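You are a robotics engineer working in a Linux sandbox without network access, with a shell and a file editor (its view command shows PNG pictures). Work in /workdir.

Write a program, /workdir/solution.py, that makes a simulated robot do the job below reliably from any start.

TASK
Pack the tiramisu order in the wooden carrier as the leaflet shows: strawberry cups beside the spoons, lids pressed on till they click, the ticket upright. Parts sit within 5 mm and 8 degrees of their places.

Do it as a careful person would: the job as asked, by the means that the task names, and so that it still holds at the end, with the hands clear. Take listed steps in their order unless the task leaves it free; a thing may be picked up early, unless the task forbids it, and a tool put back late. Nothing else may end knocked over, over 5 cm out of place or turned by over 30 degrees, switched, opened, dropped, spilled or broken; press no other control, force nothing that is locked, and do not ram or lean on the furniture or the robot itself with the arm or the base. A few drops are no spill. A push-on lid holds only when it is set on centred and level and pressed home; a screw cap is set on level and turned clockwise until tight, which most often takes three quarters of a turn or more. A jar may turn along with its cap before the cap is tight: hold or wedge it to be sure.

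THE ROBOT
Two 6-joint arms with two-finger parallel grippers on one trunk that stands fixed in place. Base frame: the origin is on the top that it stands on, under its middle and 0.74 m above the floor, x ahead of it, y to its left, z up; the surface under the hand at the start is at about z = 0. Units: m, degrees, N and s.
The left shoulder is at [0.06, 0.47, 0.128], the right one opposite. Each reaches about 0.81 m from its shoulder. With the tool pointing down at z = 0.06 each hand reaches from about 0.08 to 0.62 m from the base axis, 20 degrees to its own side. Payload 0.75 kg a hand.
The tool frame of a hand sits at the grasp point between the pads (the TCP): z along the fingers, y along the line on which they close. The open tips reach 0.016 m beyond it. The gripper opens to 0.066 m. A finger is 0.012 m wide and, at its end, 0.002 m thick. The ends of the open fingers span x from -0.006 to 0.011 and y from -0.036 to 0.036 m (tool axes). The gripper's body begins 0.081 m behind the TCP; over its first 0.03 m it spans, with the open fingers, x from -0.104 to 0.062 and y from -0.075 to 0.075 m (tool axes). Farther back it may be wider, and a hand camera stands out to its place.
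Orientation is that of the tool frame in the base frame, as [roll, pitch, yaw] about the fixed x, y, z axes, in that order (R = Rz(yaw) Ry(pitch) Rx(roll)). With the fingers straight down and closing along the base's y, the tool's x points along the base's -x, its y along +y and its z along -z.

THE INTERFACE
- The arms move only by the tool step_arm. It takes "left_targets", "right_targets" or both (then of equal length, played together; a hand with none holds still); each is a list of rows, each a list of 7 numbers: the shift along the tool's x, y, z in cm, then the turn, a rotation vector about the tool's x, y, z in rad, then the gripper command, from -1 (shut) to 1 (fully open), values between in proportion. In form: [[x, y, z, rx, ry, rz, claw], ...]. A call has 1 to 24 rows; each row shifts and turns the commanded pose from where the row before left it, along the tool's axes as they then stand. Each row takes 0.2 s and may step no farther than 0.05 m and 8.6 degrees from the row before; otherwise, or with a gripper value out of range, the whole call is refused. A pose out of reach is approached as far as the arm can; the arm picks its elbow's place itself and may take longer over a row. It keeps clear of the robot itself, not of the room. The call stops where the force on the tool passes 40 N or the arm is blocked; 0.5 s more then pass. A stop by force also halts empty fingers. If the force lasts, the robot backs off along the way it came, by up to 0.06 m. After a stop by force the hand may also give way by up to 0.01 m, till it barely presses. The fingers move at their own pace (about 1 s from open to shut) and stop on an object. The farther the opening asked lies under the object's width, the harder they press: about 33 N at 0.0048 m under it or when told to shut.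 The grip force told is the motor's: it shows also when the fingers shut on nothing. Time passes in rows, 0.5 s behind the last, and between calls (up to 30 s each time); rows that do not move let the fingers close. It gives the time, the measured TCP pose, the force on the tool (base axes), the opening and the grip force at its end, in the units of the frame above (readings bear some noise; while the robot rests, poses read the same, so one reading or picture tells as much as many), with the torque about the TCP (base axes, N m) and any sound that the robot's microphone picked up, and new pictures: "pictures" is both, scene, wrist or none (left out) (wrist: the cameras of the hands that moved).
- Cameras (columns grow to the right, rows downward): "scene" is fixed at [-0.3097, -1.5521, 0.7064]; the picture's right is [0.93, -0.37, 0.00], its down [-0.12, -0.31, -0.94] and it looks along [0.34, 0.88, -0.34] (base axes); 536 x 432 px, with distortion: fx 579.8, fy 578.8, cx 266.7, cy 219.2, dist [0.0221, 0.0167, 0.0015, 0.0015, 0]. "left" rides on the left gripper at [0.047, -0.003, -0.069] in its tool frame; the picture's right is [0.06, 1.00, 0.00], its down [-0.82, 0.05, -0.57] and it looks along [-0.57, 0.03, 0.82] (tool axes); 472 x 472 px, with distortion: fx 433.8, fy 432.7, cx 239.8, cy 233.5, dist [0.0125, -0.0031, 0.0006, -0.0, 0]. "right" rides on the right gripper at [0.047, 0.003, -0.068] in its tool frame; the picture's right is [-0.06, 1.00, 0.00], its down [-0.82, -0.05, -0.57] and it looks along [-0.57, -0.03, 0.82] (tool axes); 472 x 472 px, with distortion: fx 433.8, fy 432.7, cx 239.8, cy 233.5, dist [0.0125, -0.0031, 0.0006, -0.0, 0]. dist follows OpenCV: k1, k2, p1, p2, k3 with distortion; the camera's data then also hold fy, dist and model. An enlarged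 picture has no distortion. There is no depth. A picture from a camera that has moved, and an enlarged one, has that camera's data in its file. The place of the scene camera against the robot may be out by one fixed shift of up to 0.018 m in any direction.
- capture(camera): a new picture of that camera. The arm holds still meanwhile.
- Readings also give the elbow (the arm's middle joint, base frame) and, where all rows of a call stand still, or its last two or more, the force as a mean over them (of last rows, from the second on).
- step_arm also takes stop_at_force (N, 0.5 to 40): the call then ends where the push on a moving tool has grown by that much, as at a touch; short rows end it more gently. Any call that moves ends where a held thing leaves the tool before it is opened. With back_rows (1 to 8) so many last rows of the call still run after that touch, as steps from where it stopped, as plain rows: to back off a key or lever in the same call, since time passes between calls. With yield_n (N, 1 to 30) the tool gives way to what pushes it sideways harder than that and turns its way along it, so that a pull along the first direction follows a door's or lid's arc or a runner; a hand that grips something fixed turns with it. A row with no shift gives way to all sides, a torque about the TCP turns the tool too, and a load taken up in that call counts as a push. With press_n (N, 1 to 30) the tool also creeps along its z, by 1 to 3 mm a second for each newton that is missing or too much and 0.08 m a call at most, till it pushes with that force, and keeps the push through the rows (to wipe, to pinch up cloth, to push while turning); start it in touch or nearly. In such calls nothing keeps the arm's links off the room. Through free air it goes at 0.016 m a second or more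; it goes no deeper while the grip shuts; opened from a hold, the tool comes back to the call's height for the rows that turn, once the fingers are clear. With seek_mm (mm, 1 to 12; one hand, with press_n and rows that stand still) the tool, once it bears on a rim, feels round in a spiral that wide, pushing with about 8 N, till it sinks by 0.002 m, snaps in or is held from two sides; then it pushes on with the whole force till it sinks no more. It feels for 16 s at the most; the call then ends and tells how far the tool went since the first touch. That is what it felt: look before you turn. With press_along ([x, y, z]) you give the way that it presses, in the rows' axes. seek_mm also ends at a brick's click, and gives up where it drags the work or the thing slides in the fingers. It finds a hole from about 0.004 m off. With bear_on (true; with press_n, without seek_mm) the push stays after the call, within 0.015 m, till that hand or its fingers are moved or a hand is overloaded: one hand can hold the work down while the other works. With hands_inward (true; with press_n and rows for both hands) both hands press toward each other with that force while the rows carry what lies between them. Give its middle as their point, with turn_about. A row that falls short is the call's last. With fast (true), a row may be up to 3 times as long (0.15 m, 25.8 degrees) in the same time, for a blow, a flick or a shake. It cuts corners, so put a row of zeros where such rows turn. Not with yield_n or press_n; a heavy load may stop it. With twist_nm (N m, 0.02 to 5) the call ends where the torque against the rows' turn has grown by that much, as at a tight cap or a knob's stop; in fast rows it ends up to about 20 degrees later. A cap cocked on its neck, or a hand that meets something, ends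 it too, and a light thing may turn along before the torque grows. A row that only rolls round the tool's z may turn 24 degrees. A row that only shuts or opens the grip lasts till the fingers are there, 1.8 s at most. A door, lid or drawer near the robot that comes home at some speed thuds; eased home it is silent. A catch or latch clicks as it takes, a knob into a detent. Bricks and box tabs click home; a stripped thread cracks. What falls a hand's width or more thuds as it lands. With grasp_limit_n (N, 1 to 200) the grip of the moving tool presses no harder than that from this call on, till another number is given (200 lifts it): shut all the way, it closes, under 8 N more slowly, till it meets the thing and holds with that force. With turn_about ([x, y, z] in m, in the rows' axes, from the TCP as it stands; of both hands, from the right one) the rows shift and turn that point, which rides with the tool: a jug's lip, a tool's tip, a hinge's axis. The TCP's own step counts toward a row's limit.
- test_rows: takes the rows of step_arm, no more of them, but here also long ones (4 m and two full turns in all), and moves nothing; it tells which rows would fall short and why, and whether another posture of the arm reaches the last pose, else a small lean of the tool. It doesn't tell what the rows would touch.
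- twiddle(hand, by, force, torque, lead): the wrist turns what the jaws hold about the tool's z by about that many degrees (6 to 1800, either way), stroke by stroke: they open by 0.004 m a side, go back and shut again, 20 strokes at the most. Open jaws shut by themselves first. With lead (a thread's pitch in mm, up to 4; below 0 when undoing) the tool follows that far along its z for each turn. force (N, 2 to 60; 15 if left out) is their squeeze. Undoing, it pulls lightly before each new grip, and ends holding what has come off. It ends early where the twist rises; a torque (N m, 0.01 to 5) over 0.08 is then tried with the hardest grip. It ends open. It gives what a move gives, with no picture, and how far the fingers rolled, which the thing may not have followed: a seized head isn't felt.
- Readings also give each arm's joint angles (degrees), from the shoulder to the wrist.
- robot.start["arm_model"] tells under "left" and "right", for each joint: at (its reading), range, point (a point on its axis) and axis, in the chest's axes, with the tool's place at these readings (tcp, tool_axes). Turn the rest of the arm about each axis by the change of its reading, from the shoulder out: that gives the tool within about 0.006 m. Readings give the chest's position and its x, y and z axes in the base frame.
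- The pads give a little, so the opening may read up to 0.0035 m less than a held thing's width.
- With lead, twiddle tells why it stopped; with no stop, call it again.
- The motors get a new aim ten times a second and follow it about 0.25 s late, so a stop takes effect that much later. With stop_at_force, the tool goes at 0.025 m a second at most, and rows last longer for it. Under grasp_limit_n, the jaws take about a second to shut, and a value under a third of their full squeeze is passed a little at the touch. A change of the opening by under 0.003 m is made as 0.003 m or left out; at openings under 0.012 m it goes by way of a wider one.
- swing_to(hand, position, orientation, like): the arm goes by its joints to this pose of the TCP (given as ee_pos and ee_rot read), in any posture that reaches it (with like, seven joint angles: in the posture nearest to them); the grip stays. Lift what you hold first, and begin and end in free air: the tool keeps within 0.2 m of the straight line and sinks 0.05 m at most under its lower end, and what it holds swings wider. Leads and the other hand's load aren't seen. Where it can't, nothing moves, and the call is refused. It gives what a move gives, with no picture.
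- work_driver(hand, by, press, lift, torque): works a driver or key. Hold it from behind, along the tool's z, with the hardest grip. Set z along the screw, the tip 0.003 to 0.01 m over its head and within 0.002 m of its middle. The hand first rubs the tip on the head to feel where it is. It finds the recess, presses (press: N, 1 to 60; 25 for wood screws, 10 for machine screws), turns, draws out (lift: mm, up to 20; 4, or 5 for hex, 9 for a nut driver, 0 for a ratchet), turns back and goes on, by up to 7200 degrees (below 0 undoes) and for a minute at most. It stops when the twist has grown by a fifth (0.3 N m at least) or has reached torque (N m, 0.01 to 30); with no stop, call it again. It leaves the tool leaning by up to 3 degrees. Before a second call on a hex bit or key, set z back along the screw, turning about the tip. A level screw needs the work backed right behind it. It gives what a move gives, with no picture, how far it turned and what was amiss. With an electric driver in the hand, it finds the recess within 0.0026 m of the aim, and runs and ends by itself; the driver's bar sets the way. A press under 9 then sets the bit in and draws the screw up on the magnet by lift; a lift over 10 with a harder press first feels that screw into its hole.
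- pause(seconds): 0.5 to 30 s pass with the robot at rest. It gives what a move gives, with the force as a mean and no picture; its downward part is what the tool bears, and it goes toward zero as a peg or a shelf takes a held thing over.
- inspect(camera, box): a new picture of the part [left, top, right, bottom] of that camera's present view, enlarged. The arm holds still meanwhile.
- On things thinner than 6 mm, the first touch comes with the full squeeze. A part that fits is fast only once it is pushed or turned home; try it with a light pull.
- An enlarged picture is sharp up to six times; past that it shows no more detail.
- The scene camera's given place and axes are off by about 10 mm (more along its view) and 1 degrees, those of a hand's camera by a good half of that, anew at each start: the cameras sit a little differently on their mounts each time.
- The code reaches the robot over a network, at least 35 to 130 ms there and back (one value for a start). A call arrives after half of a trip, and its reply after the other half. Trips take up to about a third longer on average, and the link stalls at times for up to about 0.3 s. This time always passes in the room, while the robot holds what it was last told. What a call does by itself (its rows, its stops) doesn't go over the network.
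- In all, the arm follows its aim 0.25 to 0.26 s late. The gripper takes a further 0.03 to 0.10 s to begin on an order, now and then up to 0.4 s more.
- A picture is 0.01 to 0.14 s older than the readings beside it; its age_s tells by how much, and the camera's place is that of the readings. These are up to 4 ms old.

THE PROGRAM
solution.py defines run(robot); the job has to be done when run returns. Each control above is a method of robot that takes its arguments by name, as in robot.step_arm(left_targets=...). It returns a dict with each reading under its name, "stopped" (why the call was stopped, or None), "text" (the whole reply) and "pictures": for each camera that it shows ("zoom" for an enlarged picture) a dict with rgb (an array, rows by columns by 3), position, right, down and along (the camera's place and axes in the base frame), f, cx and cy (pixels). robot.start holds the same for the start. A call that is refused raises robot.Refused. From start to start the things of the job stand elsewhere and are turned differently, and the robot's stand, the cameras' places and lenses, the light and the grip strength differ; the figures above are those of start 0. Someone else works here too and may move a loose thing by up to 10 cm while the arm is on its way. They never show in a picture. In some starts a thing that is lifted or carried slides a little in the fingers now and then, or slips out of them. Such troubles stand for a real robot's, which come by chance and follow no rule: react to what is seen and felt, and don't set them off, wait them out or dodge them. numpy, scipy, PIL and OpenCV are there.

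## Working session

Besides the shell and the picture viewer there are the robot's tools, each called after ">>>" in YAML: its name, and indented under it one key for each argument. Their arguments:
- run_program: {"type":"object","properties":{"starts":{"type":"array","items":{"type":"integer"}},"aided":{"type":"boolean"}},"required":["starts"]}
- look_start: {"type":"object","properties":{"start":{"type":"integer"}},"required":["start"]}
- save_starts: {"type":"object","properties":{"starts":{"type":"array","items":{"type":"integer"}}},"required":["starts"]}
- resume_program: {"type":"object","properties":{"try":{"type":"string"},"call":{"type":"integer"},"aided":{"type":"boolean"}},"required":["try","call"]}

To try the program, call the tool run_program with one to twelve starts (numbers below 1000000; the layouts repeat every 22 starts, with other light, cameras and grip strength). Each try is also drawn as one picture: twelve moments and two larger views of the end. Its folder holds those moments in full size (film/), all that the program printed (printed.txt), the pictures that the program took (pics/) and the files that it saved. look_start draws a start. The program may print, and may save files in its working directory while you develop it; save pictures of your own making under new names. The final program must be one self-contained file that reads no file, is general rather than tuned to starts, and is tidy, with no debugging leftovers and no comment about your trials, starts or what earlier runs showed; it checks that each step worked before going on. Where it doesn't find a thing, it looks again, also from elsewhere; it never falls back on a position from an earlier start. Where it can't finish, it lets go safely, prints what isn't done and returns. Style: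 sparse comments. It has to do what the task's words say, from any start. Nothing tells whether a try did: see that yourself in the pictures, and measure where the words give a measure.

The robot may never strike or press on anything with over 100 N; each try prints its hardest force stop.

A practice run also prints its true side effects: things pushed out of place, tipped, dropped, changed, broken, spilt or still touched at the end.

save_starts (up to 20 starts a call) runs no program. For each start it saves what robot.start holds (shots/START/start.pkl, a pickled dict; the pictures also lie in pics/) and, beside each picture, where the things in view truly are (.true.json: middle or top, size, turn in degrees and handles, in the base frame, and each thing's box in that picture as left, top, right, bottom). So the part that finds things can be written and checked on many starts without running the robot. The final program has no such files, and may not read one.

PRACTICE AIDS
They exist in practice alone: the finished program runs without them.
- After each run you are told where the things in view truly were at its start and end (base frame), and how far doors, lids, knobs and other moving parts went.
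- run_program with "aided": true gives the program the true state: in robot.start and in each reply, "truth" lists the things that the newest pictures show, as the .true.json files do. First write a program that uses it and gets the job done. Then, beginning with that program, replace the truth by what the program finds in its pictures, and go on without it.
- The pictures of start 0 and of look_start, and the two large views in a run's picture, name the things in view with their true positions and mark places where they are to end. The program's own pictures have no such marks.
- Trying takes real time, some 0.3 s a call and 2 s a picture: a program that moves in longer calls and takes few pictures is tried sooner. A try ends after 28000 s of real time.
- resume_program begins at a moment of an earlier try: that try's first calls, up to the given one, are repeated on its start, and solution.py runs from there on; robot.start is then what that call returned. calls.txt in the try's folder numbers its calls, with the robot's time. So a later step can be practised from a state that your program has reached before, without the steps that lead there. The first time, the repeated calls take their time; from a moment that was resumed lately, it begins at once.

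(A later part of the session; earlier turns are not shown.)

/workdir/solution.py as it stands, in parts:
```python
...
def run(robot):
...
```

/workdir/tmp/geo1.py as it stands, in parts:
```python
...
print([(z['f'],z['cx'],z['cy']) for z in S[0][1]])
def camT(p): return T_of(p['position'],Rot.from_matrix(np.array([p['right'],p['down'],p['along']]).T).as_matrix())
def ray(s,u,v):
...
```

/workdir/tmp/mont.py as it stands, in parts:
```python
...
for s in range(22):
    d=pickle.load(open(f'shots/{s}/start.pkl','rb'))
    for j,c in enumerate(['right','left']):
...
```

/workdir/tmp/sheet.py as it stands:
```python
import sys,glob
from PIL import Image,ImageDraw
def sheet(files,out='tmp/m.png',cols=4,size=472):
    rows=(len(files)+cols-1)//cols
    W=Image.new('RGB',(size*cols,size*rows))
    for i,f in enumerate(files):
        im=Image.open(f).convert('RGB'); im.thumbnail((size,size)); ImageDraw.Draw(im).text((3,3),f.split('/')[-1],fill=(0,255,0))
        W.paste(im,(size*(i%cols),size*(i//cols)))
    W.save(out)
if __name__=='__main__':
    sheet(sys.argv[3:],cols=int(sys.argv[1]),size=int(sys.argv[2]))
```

>>> run_program:
  starts: [1]

```text
start 1: the program ran to its end; ended at 239 s after 240 calls; force stops 0; side effects: none; picture: runs/008_start1/film.png
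truly, at the start (base frame, m): wooden dessert carrier middle [0.36, 0.068, 0.02], turned -175.0 degrees; ice pack middle [0.268, 0.539, 0.012], turned -97.0 degrees; card pot holder middle [0.271, 0.315, 0.029], turned -103.0 degrees; coffee tiramisu cup middle [0.14, -0.035, 0.03], turned -154.0 degrees; strawberry tiramisu cup middle [0.187, -0.237, 0.03], turned 122.0 degrees; coffee tiramisu cup middle [0.331, -0.115, 0.03], turned 14.0 degrees; strawberry tiramisu cup middle [0.304, -0.22, 0.03], turned 91.0 degrees; wooden dessert spoon middle [0.503, 0.465, 0.053], turned -90.0 degrees; wooden dessert spoon middle [0.503, 0.425, 0.053], turned -90.0 degrees; wooden dessert spoon middle [0.497, 0.385, 0.053], turned -90.0 degrees; wooden dessert spoon middle [0.503, 0.345, 0.053], turned -90.0 degrees; order ticket middle [0.502, 0.265, 0.049], turned -90.0 degrees; domed lid middle [0.24, -0.374, 0.008], turned 111.0 degrees; domed lid middle [0.367, -0.368, 0.008], turned 106.0 degrees; domed lid middle [0.447, -0.129, 0.008], turned 115.0 degrees; domed lid middle [0.422, -0.229, 0.008], turned -13.0 degrees
truly, at the end (base frame, m): wooden dessert carrier middle [0.36, 0.068, 0.02], turned -175.0 degrees; ice pack middle [0.268, 0.539, 0.012], turned -97.0 degrees; card pot holder middle [0.271, 0.315, 0.029], turned -103.0 degrees; coffee tiramisu cup middle [0.14, -0.035, 0.03], turned -154.0 degrees; strawberry tiramisu cup middle [0.187, -0.237, 0.03], turned 122.0 degrees; coffee tiramisu cup middle [0.331, -0.115, 0.03], turned 14.0 degrees; strawberry tiramisu cup middle [0.304, -0.22, 0.03], turned 91.0 degrees; wooden dessert spoon middle [0.503, 0.465, 0.053], turned -90.0 degrees; wooden dessert spoon middle [0.503, 0.425, 0.053], turned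 -90.0 degrees; wooden dessert spoon middle [0.497, 0.385, 0.053], turned -90.0 degrees; wooden dessert spoon middle [0.503, 0.345, 0.053], turned -90.0 degrees; order ticket middle [0.502, 0.265, 0.049], turned -90.0 degrees; domed lid middle [0.24, -0.374, 0.008], turned 111.0 degrees; domed lid middle [0.367, -0.368, 0.008], turned 106.0 degrees; domed lid middle [0.447, -0.129, 0.008], turned 115.0 degrees; domed lid middle [0.422, -0.229, 0.008], turned -13.0 degrees
2] F [-8.7, -14.6, -7.6] w 0.0654 None
right t 157.0 cmd [ 0.3027 -0.0507  0.2205] err mm [ 1.1 -0.9  1.3] deg [ 0.3 -0.5 -0.6] F [-10.2, -20.1, -9.6] w 0.0654 None
right t 161.7 cmd [0.3119 0.0148 0.1386] err mm [ 0.6 -0.5  5.8] deg [ 0.1 -0.2  0.1] F [1.6, 1.3, 4.9] w 0.0654 None
right t 165.8 cmd [ 0.3659 -0.041   0.1439] err mm [  0.7   0.8 -14. ] deg [-1.8  0.6 -0.1] F [11.1, 15.0, 1.3] w 0.0654 None
right t 168.7 cmd [0.3204 0.0021 0.1838] err mm [ 0.4 -0.7  1.1] deg [ 0.  -0.5  0.3] F [-10.4, -19.8, -7.9] w 0.0654 None
right t 170.9 cmd [ 0.2988 -0.0297  0.2249] err mm [  1.2   3.2 -18.1] deg [-2.   0.5  0.3] F [1.9, 5.3, -4.8] w 0.0654 None
right t 186.1 cmd [0.2534 0.0284 0.1648] err mm [  1.9   0.2 -15.7] deg [-2.3  0.4 -0.1] F [5.3, 18.5, 0.8] w 0.0654 None
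right t 189.3 cmd [ 0.3769 -0.0384  0.2354] err mm [-0.7 -0.4  1.7] deg [-0.3 -0.5 -0.3] F [-14.1, -16.4, -9.6] w 0.0654 None
right t 191.6 cmd [ 0.335  -0.0133  0.1455] err mm [ 4.2 -0.1  2.7] deg [ 0.4 -0.1 -0.1] F [-7.2, -13.2, -4.2] w 0.0654 None
right t 195.7 cmd [ 0.2705 -0.0057  0.2301] err mm [  2.8   2.6 -19.8] deg [-2.3  0.7  0.2] F [1.4, 2.8, -5.1] w 0.0654 None
right t 198.0 cmd [0.2569 0.0344 0.1876] err mm [-0.2 -0.3  1.3] deg [-0.7 -0.2  0. ] F [-3.2, -8.5, -0.7] w 0.0654 None
right t 201.0 cmd [ 0.306  -0.0659  0.215 ] err mm [  0.1   2.  -17.1] deg [-1.7  0.7 -0.2] F [0.5, 0.6, -7.2] w 0.0654 None
right t 203.7 cmd [ 0.2751 -0.0162  0.204 ] err mm [ 2.4 -1.6 -5.2] deg [-1.2 -0.2  0. ] F [-4.1, -7.4, -3.3] w 0.0654 None
right t 206.7 cmd [0.3277 0.0076 0.1379] err mm [  0.3  -0.  -16.2] deg [-2.2  0.3 -0.2] F [9.7, 16.7, 0.3] w 0.0654 None
right t 222.5 cmd [0.3269 0.0127 0.1369] err mm [ 0.2 -0.8 -0. ] deg [-0.4 -0.7  0.4] F [-10.6, -20.5, -5.8] w 0.0654 None
right t 225.2 cmd [0.3074 0.0153 0.182 ] err mm [  1.5   1.7 -18.2] deg [-2.3  0.7 -0.5] F [9.1, 19.3, 3.6] w 0.0654 None
right t 228.9 cmd [ 0.3022 -0.0047  0.1381] err mm [1.3 0.3 1.6] deg [ 0.1 -0.5 -0.8] F [-9.7, -22.4, -7.1] w 0.0654 None
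right t 231.5 cmd [0.3536 0.0118 0.148 ] err mm [-0.7 -1.1  0. ] deg [-1.  -0.3  0.3] F [-6.0, -8.6, -0.7] w 0.0654 None
right t 233.6 cmd [ 0.3621 -0.0206  0.1858] err mm [  1.2   2.3 -21.2] deg [-2.   0.7 -0.5] F [2.3, 5.2, -3.7] w 0.0654 None
right t 235.9 cmd [ 0.2912 -0.0334  0.2189] err mm [  5.1   2.8 -19. ] deg [-2.1  0.7  0.2] F [1.2, 2.2, -6.6] w 0.0654 None
right t 239.3 cmd [ 0.3  -0.3   0.25] err mm [ 1.2  3.1 -2.7] deg [-0.5  0.3  0.4] F [8.9, 7.4, 5.5] w 0.0654 None
```

```bash
cd /workdir; python3 tmp/sheet.py 5 400 $(ls runs/008_start1/pics/*zoom.png); python3 - <<'E'
import pickle,numpy as np
L=pickle.load(open('runs/008_start1/log.pkl','rb'))
h=None;run=[]
for n,k,r in L:
    if n=='step_arm':
        if len(run)>8:
            a=np.array(run); print(h); print(((a[:,:3]-a[0,:3])*1000).round(1).T); print((a[:,3:]-a[0,3:]).round(1).T[[0,1,3,4,5,6]])
        h='left' if 'left_targets' in k else 'right'; run=[]
    if n in('step_arm','pause'): run.append(r[h+'_ee_pos']+r[h+'_joint angles'])
E
```

```text
left
[[ 0.   0.1  0.1  0.3  0.3  0.3  0.2  0.3  0.3  0.3  0.3  0.3 -0.1 -0.1]
 [ 0.   0.2  0.   0.  -0.1 -0.3 -0.3 -0.4 -0.4 -0.5 -0.5 -0.5 -0.4 -0.4]
 [ 0.   0.7  1.1  1.7  2.1  2.4  2.8  3.   3.3  3.7  4.   4.2  4.4  4.6]]
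[[ 0.   0.1  0.1  0.1  0.1  0.1  0.1  0.1  0.1  0.1  0.1  0.1  0.1  0.1]
 [ 0.  -0.1 -0.1 -0.1 -0.1 -0.2 -0.2 -0.2 -0.2 -0.3 -0.3 -0.3 -0.3 -0.4]
 [ 0.  -0.1 -0.1 -0.2 -0.2 -0.2 -0.3 -0.3 -0.3 -0.3 -0.4 -0.4 -0.4 -0.4]
 [ 0.  -0.2 -0.2 -0.2 -0.2 -0.2 -0.2 -0.2 -0.2 -0.2 -0.2 -0.2 -0.2 -0.2]
 [ 0.   0.1  0.1  0.1  0.1  0.1  0.1  0.1  0.1  0.2  0.2  0.2  0.2  0.2]
 [ 0.   0.6  0.6  0.6  0.6  0.6  0.6  0.6  0.6  0.6  0.6  0.6  0.6  0.6]]
left
[[ 0.  -0.4 -0.5 -0.8 -0.9 -1.  -1.  -1.1 -1.2 -1.2 -1.3 -1.3 -1.3 -1.4]
 [ 0.  -0.1 -0.1  0.3  0.3  0.3  0.3  0.3  0.3  0.3  0.3  0.2  0.3  0.3]
 [ 0.  -0.1 -0.2 -0.2 -0.3 -0.3 -0.4 -0.4 -0.5 -0.5 -0.6 -0.7 -0.8 -0.8]]
[[0.  0.  0.  0.1 0.1 0.1 0.1 0.1 0.1 0.1 0.1 0.1 0.1 0.1]
 [0.  0.  0.  0.  0.  0.  0.  0.  0.  0.  0.  0.  0.  0. ]
 [0.  0.1 0.1 0.1 0.1 0.1 0.1 0.1 0.1 0.1 0.1 0.1 0.1 0.1]
 [0.  0.  0.  0.  0.1 0.1 0.1 0.1 0.1 0.1 0.1 0.1 0.1 0.1]
 [0.  0.  0.  0.1 0.1 0.1 0.1 0.1 0.1 0.1 0.1 0.1 0.1 0.1]
 [0.  0.1 0.1 0.1 0.1 0.1 0.1 0.1 0.1 0.1 0.1 0.1 0.1 0.1]]
left
[[ 0.  -1.1 -1.2 -1.3 -1.4 -1.5 -1.5 -1.6 -1.6 -1.8 -1.8 -1.9 -1.9 -1.9]
 [ 0.   1.2  1.4  1.4  1.5  1.5  1.6  1.6  1.6  1.6  1.6  1.6  1.7  1.7]
 [ 0.  -1.1 -1.2 -1.2 -1.1 -1.1 -1.  -0.9 -0.9 -0.9 -0.8 -0.7 -0.7 -0.6]]
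[[ 0.   0.3  0.3  0.3  0.3  0.3  0.3  0.3  0.3  0.3  0.3  0.3  0.4  0.4]
 [ 0.  -0.3 -0.3 -0.4 -0.4 -0.4 -0.4 -0.4 -0.5 -0.5 -0.5 -0.5 -0.5 -0.6]
 [ 0.   0.7  0.7  0.8  0.8  0.8  0.8  0.8  0.8  0.9  0.9  0.9  0.9  0.9]
 [ 0.  -0.4 -0.4 -0.4 -0.4 -0.4 -0.4 -0.4 -0.4 -0.4 -0.4 -0.4 -0.4 -0.4]
 [ 0.  -0.3 -0.3 -0.3 -0.3 -0.3 -0.3 -0.3 -0.3 -0.4 -0.4 -0.4 -0.4 -0.4]
 [ 0.   0.3  0.3  0.3  0.3  0.3  0.3  0.3  0.3  0.3  0.3  0.3  0.3  0.3]]
right
[[ 0.   0.2  0.1  0.  -0.2 -0.3 -0.3 -0.2 -0.3 -0.3 -0.6 -0.6 -0.7 -0.8]
 [ 0.  -0.2 -0.2 -0.3 -0.2 -0.2 -0.3 -0.3 -0.3 -0.3 -0.1 -0.1 -0.1 -0.2]
 [ 0.   0.1  0.2  0.4  0.6  0.8  1.   1.4  1.6  1.8  1.7  1.9  2.2  2.5]]
[[ 0.   0.1  0.1  0.1  0.1  0.1  0.1  0.2  0.2  0.2  0.2  0.2  0.2  0.2]
 [ 0.  -0.2 -0.2 -0.3 -0.3 -0.3 -0.4 -0.4 -0.4 -0.5 -0.5 -0.5 -0.6 -0.6]
 [ 0.   0.3  0.3  0.4  0.4  0.4  0.4  0.5  0.5  0.5  0.5  0.5  0.5  0.5]
 [ 0.  -0.2 -0.2 -0.2 -0.2 -0.3 -0.3 -0.3 -0.3 -0.3 -0.3 -0.3 -0.3 -0.3]
 [ 0.  -0.4 -0.4 -0.4 -0.4 -0.4 -0.4 -0.5 -0.5 -0.5 -0.5 -0.5 -0.5 -0.5]
 [ 0.   0.2  0.2  0.2  0.2  0.2  0.2  0.2  0.2  0.2  0.2  0.2  0.2  0.2]]
right
[[ 0.  -0.1  0.  -0.1 -0.1 -0.1 -0.1 -0.1  0.   0.1  0.2  0.2  0.2  0. ]
 [ 0.  -0.3 -0.4 -0.6 -0.7 -0.9 -1.  -1.1 -1.2 -1.3 -1.1 -1.2 -1.3 -1.4]
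 [ 0.   1.9  2.2  2.5  2.8  3.1  3.4  3.6  4.   4.3  4.4  4.6  4.9  5.1]]
[[ 0.   0.   0.   0.   0.  -0.1 -0.1 -0.1 -0.1 -0.1 -0.1 -0.1 -0.1 -0.1]
 [ 0.  -0.2 -0.2 -0.3 -0.3 -0.4 -0.4 -0.4 -0.5 -0.5 -0.5 -0.6 -0.6 -0.6]
 [ 0.   0.   0.   0.   0.   0.   0.   0.   0.   0.   0.   0.   0.   0. ]
 [ 0.   0.   0.   0.   0.   0.   0.   0.   0.   0.   0.   0.   0.   0. ]
 [ 0.   0.   0.   0.1  0.1  0.1  0.1  0.1  0.1  0.1  0.1  0.1  0.1  0.1]
 [ 0.   0.   0.   0.   0.   0.   0.   0.   0.   0.   0.   0.   0.   0. ]]
right
[[ 0.   0.1  0.1  0.1  0.2  0.4  0.4  0.4  0.3  0.3  0.3  0.5  0.5  0.5]
 [ 0.  -0.1 -0.2 -0.3 -0.4 -0.7 -0.8 -0.9 -0.9 -1.  -1.  -0.7 -0.8 -0.8]
 [ 0.  -0.1  0.1  0.3  0.4  0.5  0.7  0.9  1.3  1.6  1.8  1.9  2.1  2.4]]
[[ 0.   0.   0.   0.  -0.1 -0.1 -0.1 -0.1 -0.1 -0.1 -0.1 -0.1 -0.1 -0.1]
 [ 0.   0.  -0.1 -0.1 -0.1 -0.2 -0.2 -0.2 -0.3 -0.3 -0.3 -0.4 -0.4 -0.4]
 [ 0.   0.2  0.2  0.2  0.3  0.3  0.3  0.3  0.3  0.3  0.4  0.4  0.4  0.4]
 [ 0.   0.1  0.1  0.1  0.1  0.1  0.1  0.1  0.1  0.1  0.1  0.1  0.1  0.1]
 [ 0.  -0.2 -0.2 -0.2 -0.2 -0.2 -0.3 -0.3 -0.3 -0.3 -0.3 -0.3 -0.3 -0.3]
 [ 0.  -0.1 -0.1 -0.1 -0.1 -0.1 -0.1 -0.1 -0.1 -0.1 -0.1 -0.1 -0.1 -0.1]]
```

View /workdir/tmp/m.png

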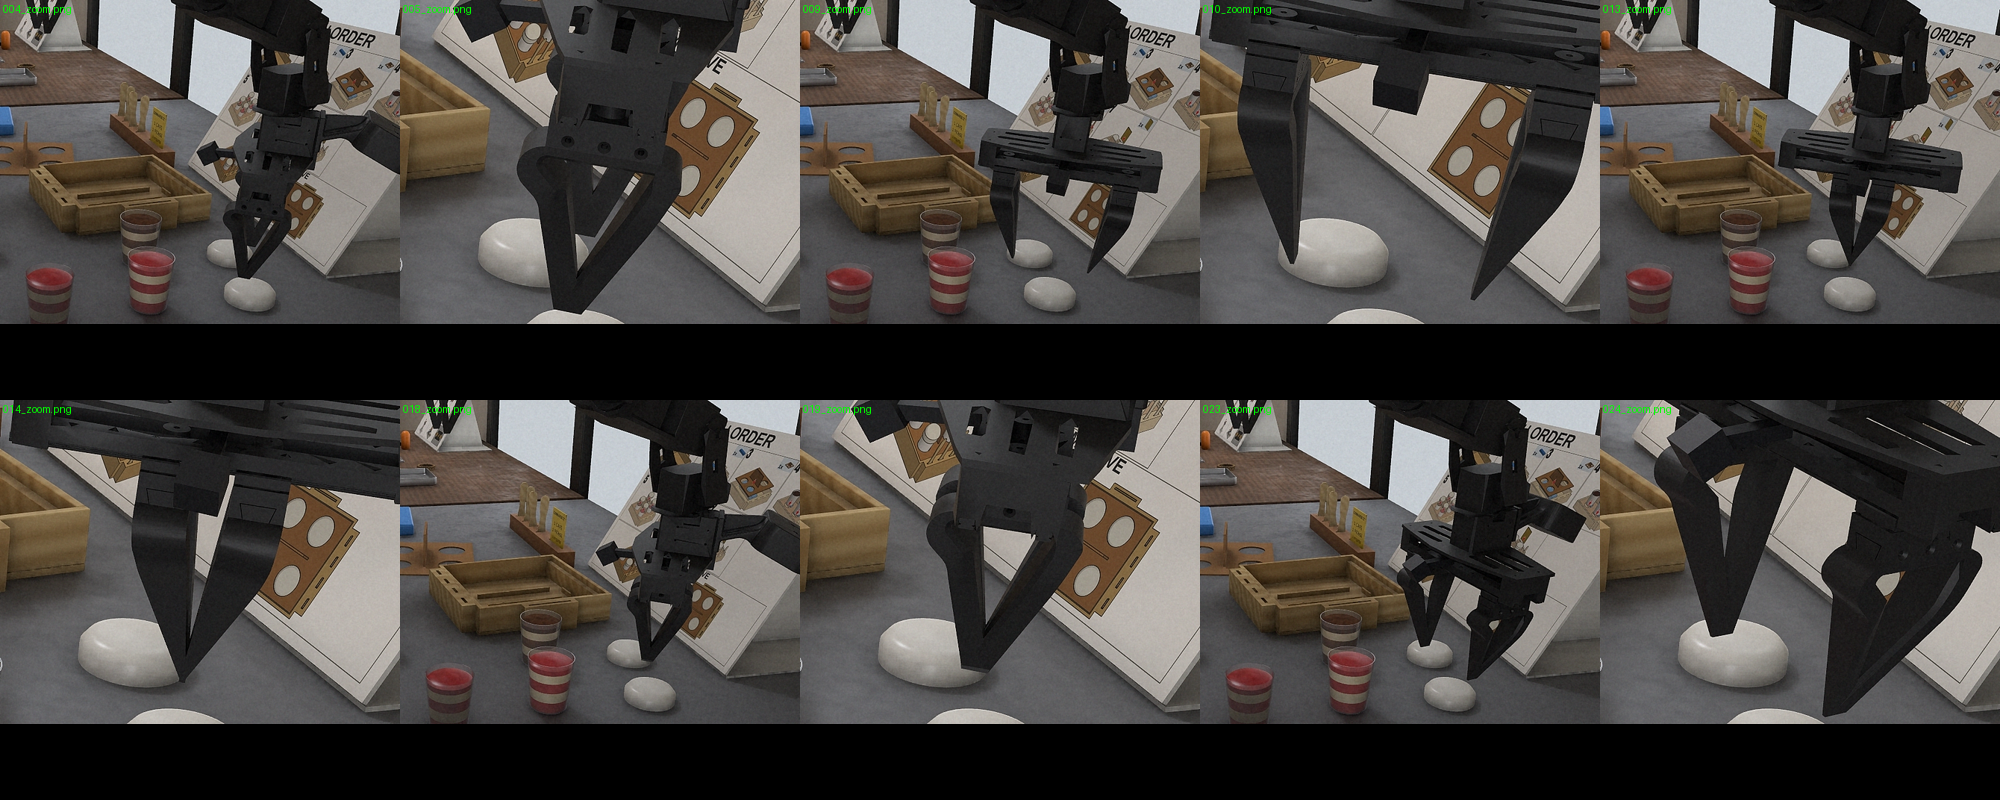

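```bash
cd /workdir; python3 - <<'E'
import pickle,numpy as np,cv2
L=pickle.load(open('runs/007_start0/log.pkl','rb'))
ims=[];w=None
for n,k,r in L:
    if 'left_width' in r: w=r['left_width']; t=r['t']
    if n=='capture' and k['camera']=='left' and t>82:
        im=r['pictures']['left']['rgb']; im=(255*(im/255.)**0.55).astype(np.uint8); print(w)
        ims.append(cv2.resize(im,(630,630)))
cv2.imwrite('tmp/m.png',np.vstack([np.hstack(ims[:3]),np.hstack(ims[3:6])])[...,::-1])
E
```

```text
0.066
0.0499
0.033
0.0169
0.006
0.0
```

View /workdir/tmp/m.png

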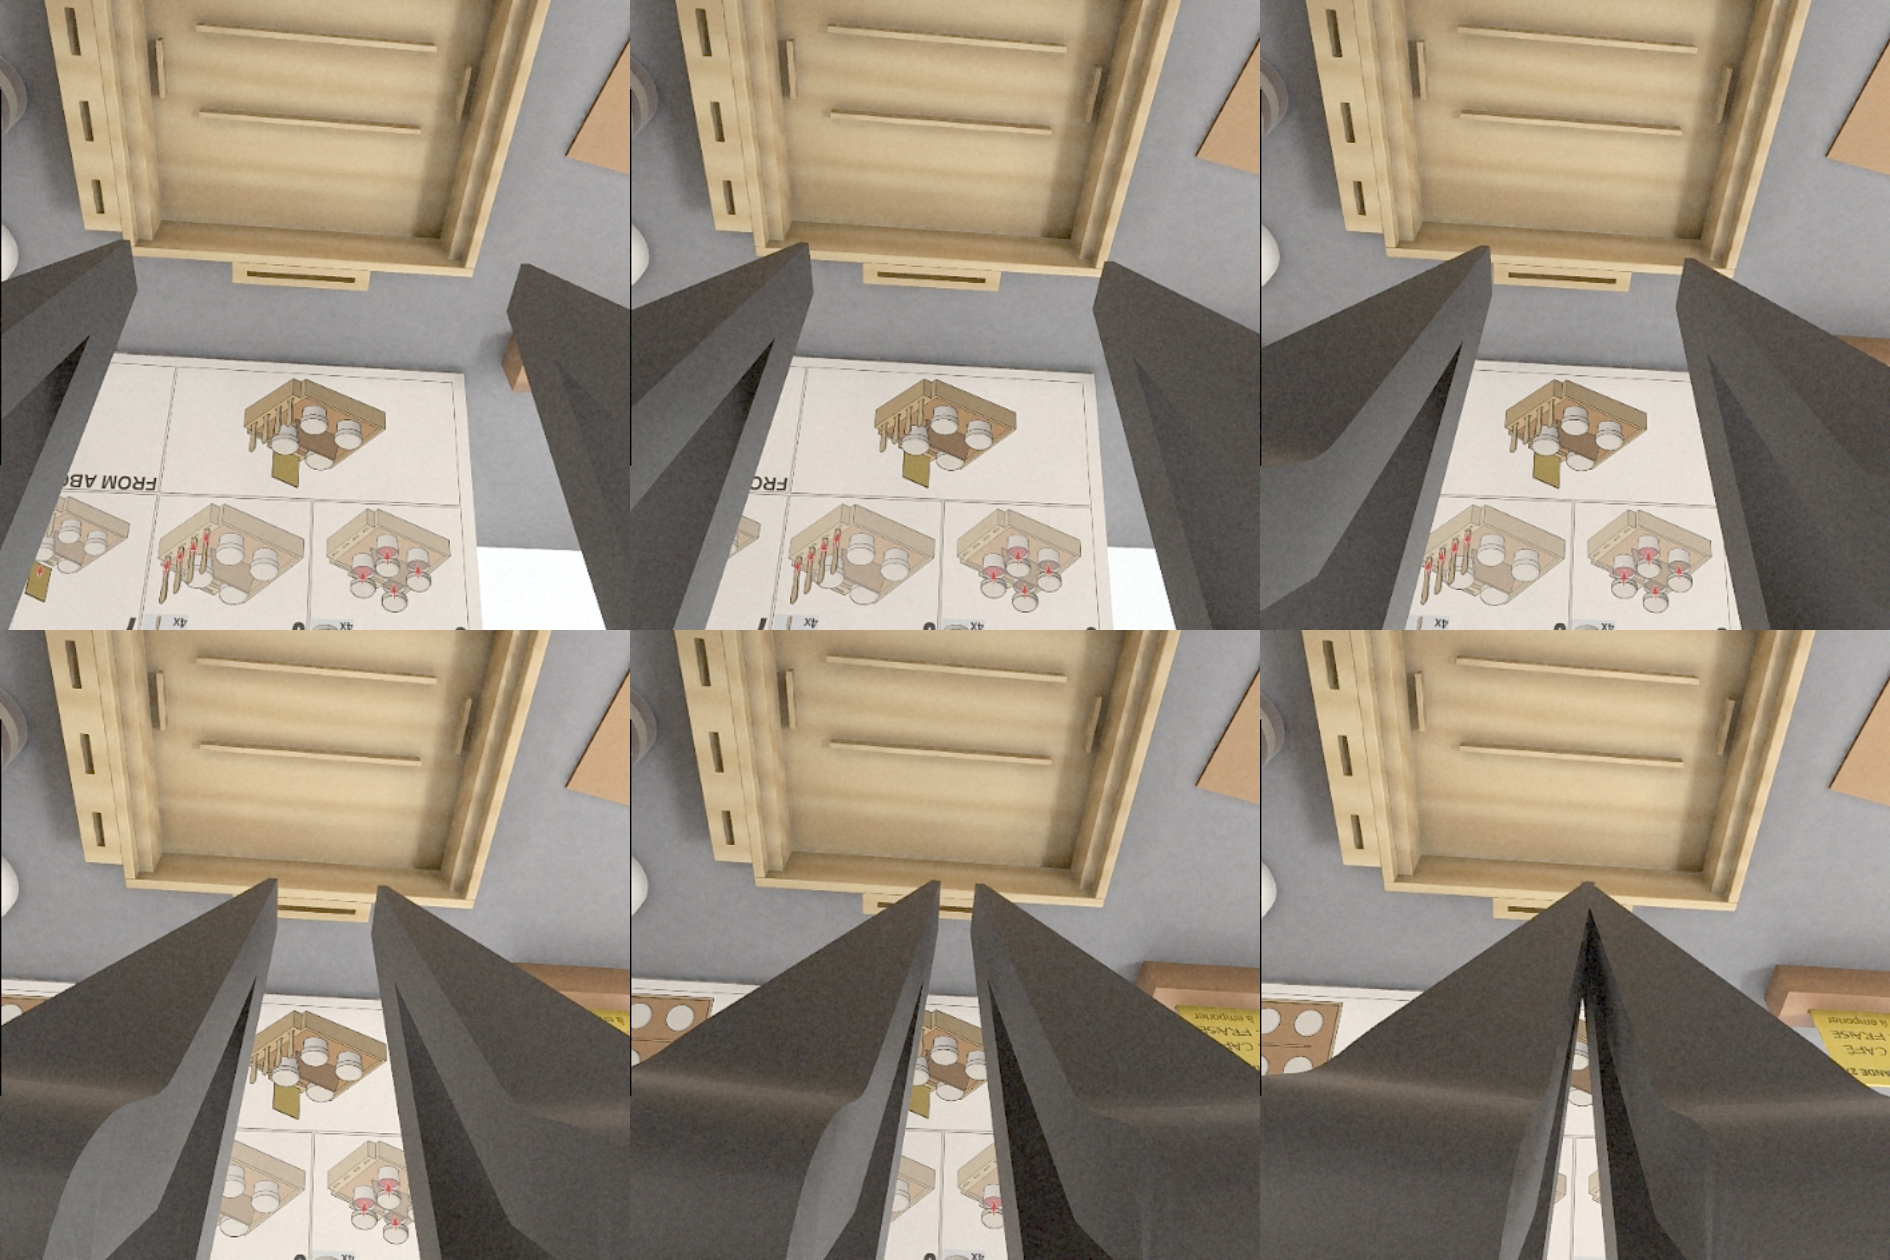

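```bash
cd /workdir; mkdir -p src; cat > src/a_math.py <<'E'
"""Packs the tiramisu order: ice pack, pot holder, cups, lids, spoons, ticket.

Known shapes are fitted to the hand cameras' pictures; the same fits calibrate the arms.
"""
import itertools

import cv2
import numpy as np
from scipy.spatial.transform import Rotation

MM = 1e-3
DEG = np.pi / 180
UP = np.array([0.0, 0.0, 1.0])
HANDS = ("left", "right")


class Trouble(Exception):
    """A step can't be done."""


# ---------------------------------------------------------------- geometry

def skew(v):
    return np.array([[0, -v[2], v[1]], [v[2], 0, -v[0]], [-v[1], v[0], 0]])


def rot(v):
    angle = np.linalg.norm(v)
    if angle < 1e-12:
        return np.eye(3)
    k = skew(np.asarray(v) / angle)
    return np.eye(3) + np.sin(angle) * k + (1 - np.cos(angle)) * k @ k


def rotvec(R):
    return Rotation.from_matrix(R).as_rotvec()


def pose(p=(0, 0, 0), R=None):
    T = np.eye(4)
    T[:3, 3] = p
    if R is not None:
        T[:3, :3] = R
    return T


def inv(T):
    return pose(-T[:3, :3].T @ T[:3, 3], T[:3, :3].T)


def flat(x, y, yaw=0.0, z=0.0):
    return pose((x, y, z), rot(UP * yaw))


def yaw_of(T):
    return np.arctan2(T[1, 0], T[0, 0])


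def twist(x):
    return pose(x[:3], rot(x[3:]))


def untwist(T):
    return np.r_[T[:3, 3], rotvec(T[:3, :3])]


def adjoint(T):
    A = np.zeros((6, 6))
    A[:3, :3] = A[3:, 3:] = T[:3, :3]
    A[:3, 3:] = skew(T[:3, 3]) @ T[:3, :3]
    return A


def carry(T, points):
    return np.asarray(points) @ T[:3, :3].T + T[:3, 3]


def shifted(T, by):
    return pose(by) @ T


def raised(T, height):
    return shifted(T, UP * height)


def unit(v):
    return v / np.maximum(np.linalg.norm(v, axis=-1, keepdims=True), 1e-12)


def spread(*sigmas):
    """Covariance of a twist from three shifts in mm and three turns in degrees."""
    return np.diag((np.array(sigmas, float) * np.repeat([MM, DEG], 3)) ** 2)


def wrap(angle):
    return (angle + np.pi) % (2 * np.pi) - np.pi

E
cat > tmp/geo2.py <<'E'
import sys,pickle; sys.path.insert(0,'src')
from a_math import *
from scipy.optimize import least_squares
def camT(p): return pose(p['position'],Rotation.from_matrix(np.array([p['right'],p['down'],p['along']]).T).as_matrix())
def reading(r,h): return pose(r[h+'_ee_pos'],Rotation.from_euler('xyz',r[h+'_ee_rot'],degrees=True).as_matrix())
def proj(p,P):
    x=P[:,:2]/P[:,2:]; k1,k2,p1,p2,_=p['dist']; r2=(x**2).sum(1); a,b=x.T; g=1+k1*r2+k2*r2**2
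    return np.c_[(a*g+2*p1*a*b+p2*(r2+2*a*a))*p['f']+p['cx'],(b*g+p1*(r2+2*b*b)+2*p2*a*b)*p['fy']+p['cy']]
views=[];X={}
for h in HANDS:
    xs=[]
    for s in range(22):
        d=pickle.load(open(f'shots/{s}/start.pkl','rb')); xs.append(inv(reading(d,h))@camT(d['pictures'][h]))
        views.append((2*s+HANDS.index(h),h,d['pictures'][h],d[h+'_width']))
    X[h]=pose(np.mean([x[:3,3] for x in xs],0),Rotation.from_matrix([x[:3,:3] for x in xs]).mean().as_matrix()); print(h,X[h].round(5), np.std([x[:3,3] for x in xs],0))
L=pickle.load(open('runs/007_start0/log.pkl','rb'))
for n,k,r in L:
    if 'left_width' in r: w=r; 
    if n=='capture' and w['t']>82 and 0.01<w[k['camera']+'_width']<0.06: views.append((HANDS.index(k['camera']),k['camera'],r['pictures'][k['camera']],w[k['camera']+'_width']))
def lines(g,w):
    xa,za,t,xc,zc,y0,ox,oy,ix,iy=g; out=[]
    for s in(-1,1):
        A=np.array([xa,y0,za]);B=A+[0,t,0];C=np.array([xc,y0,zc])
        for a,b,n in((B,B+np.array([ox,oy,-1])*0.035,16),(A,B,2),(A,C,6),(C,C+np.array([ix,iy,-1])*0.045,16)):
            u=np.linspace(0.15,0.85,n)[:,None] if n<10 else np.linspace(0.04,1,n)[:,None]
            if n==2: u=np.array([[.4],[.6]])
            f=lambda p:(p+[0,w/2,0])*[1,s,1]
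            out.append(np.c_[f(a+(b-a)*u),np.tile(f(b)-f(a),(n,1))])
    return np.vstack(out)
def get(x,v):
    M=inv(X[v[1]]@twist(x[10+6*v[0]:][:6])); l=lines(x[:10],v[3]); uv=proj(v[2],carry(M,l[:,:3])); t=unit(proj(v[2],carry(M,l[:,:3]+unit(l[:,3:])*1e-4))-uv)
    return uv,np.c_[-t[:,1],t[:,0]]
x=np.r_[[.0075,.016,.002,-.006,.016,0,.35,.35,-.35,.07],np.zeros(44*6)]
sg=np.tile([.004]*3+[.008]*3,44)
def outline(v):
    im=cv2.GaussianBlur(v[2]['rgb'].astype(np.float32),(0,0),0.7); return im
ims=[outline(v) for v in views]
sign=np.concatenate([np.full(n,s*k) for s in(-1,1) for n,k in((16,1),(2,1),(6,-1),(16,-1))])
for it,R in enumerate([40,30,20,12,8,4,3,2]):
    tg=[]
    for v,im in zip(views,ims):
        uv,n=get(x,v); n=n*(-sign[:,None]); s=np.arange(-R-3,R+3.1,0.5); pts=(uv[:,None]+s[None,:,None]*n[:,None]).astype(np.float32)
        pr=np.log(cv2.remap(im,pts[...,0],pts[...,1],cv2.INTER_LINEAR,borderMode=cv2.BORDER_REPLICATE).mean(2)+1) if R>4 else cv2.remap(im,pts[...,0],pts[...,1],cv2.INTER_LINEAR,borderMode=cv2.BORDER_REPLICATE).mean(2)
        k=6 if R>4 else 2
        g=(pr[:,2*k:]-pr[:,:-2*k]); 
        if R>4: g=np.minimum(g,0.5)*(pr[:,:-2*k]<np.log(62))-np.abs(s[k:-k])*0.002
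        j=np.clip(g.argmax(1),1,g.shape[1]-2); i=np.arange(len(j)); den=g[i,j-1]-2*g[i,j]+g[i,j+1]; d=s[k:-k][j]+(0.5*np.clip(0.5*(g[i,j-1]-g[i,j+1])/np.minimum(den,-1e-6),-1,1) if R<=4 else 0)
        ok=(g[i,j]>(0.2 if R>4 else 6))&(uv.min(1)>4)&(uv.max(1)<467); tg.append((uv+n*d[:,None],n,ok))
    def res(x): return np.concatenate([((get(x,v)[0]-t)*n).sum(1)*ok for v,(t,n,ok) in zip(views,tg)]+[x[10:]/sg*0.5])
    from scipy.sparse import lil_matrix
    S=lil_matrix((80*len(views)+264,274)); S[:80*len(views),:10]=1
    for i,v in enumerate(views): S[80*i:80*i+80,10+6*v[0]:16+6*v[0]]=1
    S[80*len(views):,10:]=np.eye(264)
    r=least_squares(res,x,jac_sparsity=S,loss='cauchy',f_scale=max(0.5,R/5),x_scale=np.r_[[.001]*6,[.02]*4,sg/4],max_nfev=8); x=r.x
    print(R,x[:10].round(5),np.median(np.abs(r.fun[r.fun!=0])))
np.set_printoptions(suppress=True,precision=1,linewidth=200)
e=x[10:].reshape(-1,6)*np.repeat([1000,57.3],3); print(e.T); print(e.mean(0),e.std(0))
print([round(float(np.mean(np.abs(r.fun[80*i:80*i+80][tg[i][2]])<1)),2) for i in range(len(views))])
E
time python3 tmp/geo2.py
```

```text
left [[ 5.9540e-02 -8.1670e-01 -5.7398e-01  4.7220e-02]
 [ 9.9823e-01  4.8660e-02  3.4310e-02 -2.7200e-03]
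 [-9.0000e-05 -5.7500e-01  8.1815e-01 -6.7760e-02]
 [ 0.0000e+00  0.0000e+00  0.0000e+00  1.0000e+00]] [0.00069301 0.00062404 0.00019004]
right [[-6.0030e-02 -8.1660e-01 -5.7408e-01  4.7280e-02]
 [ 9.9820e-01 -4.9140e-02 -3.4480e-02  3.0300e-03]
 [-6.0000e-05 -5.7511e-01  8.1807e-01 -6.7490e-02]
 [ 0.0000e+00  0.0000e+00  0.0000e+00  1.0000e+00]] [0.00108989 0.00091426 0.00048032]
40 [ 7.0900e-03  1.7410e-02  2.6700e-03 -3.1700e-03  1.5820e-02 -3.3000e-04
  3.5045e-01  3.5100e-01 -2.8278e-01  5.4560e-02] 4.005568388609618
30 [ 0.00686  0.01784  0.00225 -0.00247  0.01623 -0.00044  0.32257  0.34569
 -0.28657  0.06201] 2.616508395761671
20 [ 0.007    0.01806  0.00213 -0.00246  0.01641 -0.00046  0.31359  0.34367
 -0.28781  0.06792] 1.5223589897080025
12 [ 0.0072   0.01808  0.00193 -0.00235  0.01664 -0.00049  0.30426  0.342
 -0.29028  0.06957] 0.9098538217675175
8 [ 0.0072   0.01817  0.00186 -0.00243  0.01681 -0.00047  0.29804  0.34062
 -0.29115  0.07229] 0.5479113090790556
4 [ 7.3900e-03  1.8320e-02  1.5300e-03 -2.9400e-03  1.7050e-02 -1.5000e-04
  2.7913e-01  3.3584e-01 -2.9917e-01  7.6140e-02] 1.4079797155560367
3 [ 7.4300e-03  1.8400e-02  1.5200e-03 -2.8500e-03  1.7240e-02 -3.0000e-05
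  2.7583e-01  3.3496e-01 -3.0214e-01  7.3260e-02] 1.067012626018381
2 [ 7.4200e-03  1.8450e-02  1.4900e-03 -2.7100e-03  1.7320e-02 -4.0000e-05
  2.7288e-01  3.3426e-01 -3.0255e-01  7.2860e-02] 0.8468918414732045
[[ 0.8  6.1 -0.1 -4.2 -1.7 -2.7 -0.9  3.  -2.4 -1.8 -2.  -1.5  1.6 -1.2  2.1  3.2  1.7  0.3  1.8 -0.4  0.3 -2.1 -1.   2.9 -2.2  0.3  1.7  2.6 -0.4 -1.8  2.5  1.7  1.6 -0.2 -0.3  1.8 -1.7 -0.5 -1.6
  -3.  -1.1  1.4 -1.  -0.1]
 [-2.7  4.9  2.9 -0.5 -3.  -2.  -0.2 -0.9 -0.2  0.   0.5  0.8  0.8 -1.5  2.6  0.1 -0.  -1.4 -0.8  2.1 -1.1  2.2  2.3  1.2 -0.7 -0.3 -1.6  1.2 -3.1  0.9  2.9 -0.9  2.7  2.2  0.7 -1.3  1.  -0.8  0.7
   0.7 -0.4  0.5 -1.  -0.5]
 [-0.1  3.3  0.3 -0.2 -2.  -0.2 -1.2 -1.4 -0.3  0.4 -0.8 -0.3  2.   0.4  1.4  0.4 -0.5 -2.   0.8  1.7 -1.6 -0.5  2.1  1.3 -0.5 -0.6  0.8 -0.8 -0.3 -0.8  1.   0.5  1.7 -0.4 -0.1 -1.4  0.9 -1.2  1.1
   0.5 -0.4  1.8 -0.7 -2.1]
 [ 0.1 -0.1 -0.1  0.   0.1  0.  -0.   0.   0.  -0.  -0.  -0.  -0.   0.  -0.  -0.  -0.   0.   0.  -0.   0.  -0.1 -0.1 -0.   0.   0.   0.  -0.   0.1 -0.  -0.1  0.  -0.1 -0.  -0.   0.  -0.   0.  -0.
  -0.   0.  -0.   0.   0. ]
 [-0.   0.1  0.  -0.1 -0.  -0.1 -0.   0.1 -0.1 -0.  -0.  -0.   0.  -0.   0.1  0.1  0.   0.   0.1 -0.   0.  -0.  -0.   0.1 -0.1  0.   0.   0.1 -0.  -0.   0.1  0.   0.  -0.  -0.   0.1 -0.  -0.  -0.
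  -0.1 -0.   0.  -0.   0. ]
 [-0.  -0.   0.   0.   0.   0.   0.  -0.   0.   0.   0.   0.  -0.  -0.   0.  -0.  -0.  -0.   0.  -0.   0.   0.   0.  -0.   0.   0.   0.  -0.   0.   0.   0.   0.   0.   0.  -0.  -0.  -0.   0.  -0.
   0.   0.  -0.   0.  -0. ]]
[ 0.   0.2  0.  -0.   0.   0. ] [2.  1.7 1.2 0.  0.  0. ]
[0.04, 0.4, 0.14, 0.04, 0.37, 0.3, 0.33, 0.8, 0.7, 0.49, 0.1, 0.33, 0.66, 0.52, 0.62, 0.56, 0.23, 0.45, 0.75, 0.63, nan, 0.69, 0.73, 0.64, 0.84, 0.12, 0.69, 0.18, 0.56, 0.65, 0.19, 0.2, 0.19, 0.84, 0.58, 0.43, 0.58, 0.83, 0.14, 0.35, 0.12, 0.76, 0.52, 0.38, 0.31, 0.76, 0.34, 0.52, 0.17, 0.46]
numpy/_core/fromnumeric.py:3860: RuntimeWarning: Mean of empty slice.
  return _methods._mean(a, axis=axis, dtype=dtype,
numpy/_core/_methods.py:144: RuntimeWarning: invalid value encountered in scalar divide
  ret = ret.dtype.type(ret / rcount)

real	0m21.325s
user	0m20.779s
sys	0m0.426s
```

```bash
cd /workdir; python3 - <<'E'
s=open('tmp/geo2.py').read()
a=s.index("    def res(x): return np.conc"); b=s.index("np.set_printoptions")
s=s[:a]+'''    for _ in range(3):
        H=np.diag(np.r_[np.full(6,1e3),np.full(4,1.),1/sg**2*0.25]); gr=np.r_[np.zeros(10),x[10:]/sg**2*0.25]; E=[]
        for v,(t,n,ok) in zip(views,tg):
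            idx=np.r_[np.arange(10),10+6*v[0]+np.arange(6)]
            f=lambda x:((get(x,v)[0]-t)*n).sum(1)
            e=f(x); J=np.array([(f(x+np.eye(274)[i]*1e-6)-e)/1e-6 for i in idx]).T
            w=ok/(1+(e/max(0.5,R/4))**2); H[np.ix_(idx,idx)]+=J.T@(J*w[:,None]); gr[idx]+=J.T@(w*e); E.append(e[ok])
        x=x-np.linalg.solve(H,gr)
    print(R,x[:10].round(5),np.median(np.abs(np.concatenate(E))))
'''+s[b:]
s=s[:s.index("print([round(float")]+"print([round(float(np.sum(np.abs(e)<1)/80),2) for e in E])\n"
s=s.replace("[40,30,20,12,8,4,3,2]","[40,30,20,12,8,6,4,3,2,2]")
open('tmp/geo2.py','w').write(s)
E
time python3 tmp/geo2.py 2>&1 | tail -32
```

```text
30 [ 5.9500e-03  2.2910e-02  4.5200e-03 -3.2000e-03  1.8570e-02  3.1000e-04
  1.1785e-01  7.0693e-01 -3.8719e-01  1.1962e-01] 0.7097809192696437
20 [ 6.3300e-03  2.2280e-02  4.0000e-03 -3.1900e-03  1.9450e-02  2.2000e-04
  9.5000e-02  7.3374e-01 -3.7398e-01  1.1820e-01] 0.34232953610216366
12 [ 6.4300e-03  2.2190e-02  3.7400e-03 -3.2700e-03  1.9940e-02  2.3000e-04
  9.8680e-02  7.1043e-01 -3.5940e-01  1.1299e-01] 0.1945129875832472
8 [ 6.5100e-03  2.2130e-02  3.5200e-03 -3.3100e-03  2.0140e-02  2.2000e-04
  1.0328e-01  6.9656e-01 -3.5689e-01  1.1190e-01] 0.11744738957342188
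6 [ 6.5700e-03  2.2130e-02  3.3600e-03 -3.3300e-03  2.0290e-02  2.2000e-04
  1.0721e-01  6.8840e-01 -3.5653e-01  1.1166e-01] 0.08127355936907962
4 [ 7.5400e-03  2.0650e-02  1.7100e-03 -2.4600e-03  2.0780e-02 -1.1000e-04
  2.0787e-01  4.5214e-01 -3.6834e-01  1.0762e-01] 0.1754366713700244
3 [ 7.6700e-03  2.0410e-02  1.5500e-03 -2.3900e-03  2.0520e-02 -1.2000e-04
  1.9454e-01  4.5564e-01 -3.6208e-01  1.0149e-01] 0.10592324695690916
2 [ 7.6400e-03  2.0510e-02  1.5900e-03 -2.4100e-03  2.0580e-02 -1.0000e-04
  1.9331e-01  4.5594e-01 -3.6077e-01  1.0052e-01] 0.09339637566885321
2 [ 7.6500e-03  2.0600e-02  1.5900e-03 -2.4000e-03  2.0670e-02 -1.0000e-04
  1.9301e-01  4.5622e-01 -3.6057e-01  1.0038e-01] 0.09506539719843107
[[ -1.4   7.   -1.6  -7.5  -2.6  -2.9   1.4   5.3  -3.8  -2.7  -3.1  -2.4   1.3  -4.1   1.2   3.4   5.1   1.3   2.9   2.6  -1.3  -1.5  -0.5   3.8  -4.8   1.2   1.6   4.2  -1.1  -1.2   2.   -0.3
   -1.4   0.3   0.3   3.   -2.4  -1.9   1.4  -2.4  -3.7   1.8  -2.3  -2. ]
 [ -8.3   3.1   3.4   2.5  -3.7  -6.7   3.3  -0.4  -0.9  -2.6   0.   11.5  -0.2  -2.4   1.7  -1.7   4.   -0.5  -2.    0.7  -2.5   3.3  -1.6  -0.1  -3.7  -0.6  -3.3   5.8  -5.4   1.8   3.9  -6.8
   -1.3   2.4   1.6  -2.2   0.1   1.   -3.4  -1.3   8.2  -1.3   2.2   1.5]
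 [ -2.2   5.7  -1.3  -9.   -2.7   5.3 -10.2  -4.7  -0.9   6.3  -1.2 -14.3   5.2  -4.3   3.6   5.6   5.8  -4.9  -4.   11.4  -4.4  -3.4  11.    3.7  10.1   0.5   4.   -8.3   3.3  -3.3   2.7  13.6
   13.4  -2.2  -5.5  -1.9   3.   -8.1  16.1   2.7 -18.7   5.7 -14.   -9.9]
 [ -0.1  -0.3  -0.4   0.2  -0.2   0.2   0.4  -0.1  -0.3  -0.2  -0.2   1.    0.4   0.5   0.4   0.1  -0.6   0.4  -0.1  -0.4  -1.    0.3  -0.5   0.1   0.    0.3   0.    0.1   0.6  -0.5   0.3   0.3
    0.   -0.1   0.   -0.4   0.3   0.2  -0.2  -0.4  -0.3   0.1  -0.2   0.1]
 [  0.3  -0.4   0.5   0.1   0.5   0.1  -0.4  -0.7   0.2  -0.2   0.3  -0.3   0.2   0.1   0.6   0.5   0.   -0.4   0.8  -0.8   0.7  -0.    0.2  -0.4   0.1  -0.4  -0.1   0.1   0.3   0.    0.6  -0.3
    0.4  -0.1   0.7  -0.4   0.3  -0.1   0.6  -0.4  -0.    0.2  -0.1   0.4]
 [ -0.4  -0.1  -0.2  -0.3  -0.    0.1   0.7  -0.2  -0.5  -0.4   0.2   1.5  -0.1  -0.2  -0.1  -0.2   0.1  -0.2  -0.3   0.6   0.5   0.2   0.1  -0.1  -0.1   0.3   0.    0.5  -0.3   0.2  -0.2  -0.5
   -0.5  -0.   -0.1  -0.3  -0.1  -0.1   0.1   0.2  -0.3  -0.   -0.2  -0.6]]
[-0.2 -0.  -0.  -0.   0.1 -0. ] [3.  3.7 7.7 0.4 0.4 0.4]
[0.79, 0.7, 0.78, 0.39, 0.8, 0.75, 0.69, 0.72, 0.65, 0.79, 0.81, 0.62, 0.6, 0.66, 0.75, 0.71, 0.54, 0.78, 0.75, 0.53, 0.12, 0.26, 0.68, 0.78, 0.65, 0.78, 0.66, 0.36, 0.79, 0.71, 0.79, 0.55, 0.79, 0.74, 0.72, 0.81, 0.31, 0.57, 0.76, 0.78, 0.76, 0.65, 0.68, 0.84, 0.9, 0.85, 0.95, 0.94, 0.91, 0.99]
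real	0m9.788s
user	0m9.611s
sys	0m0.330s
```

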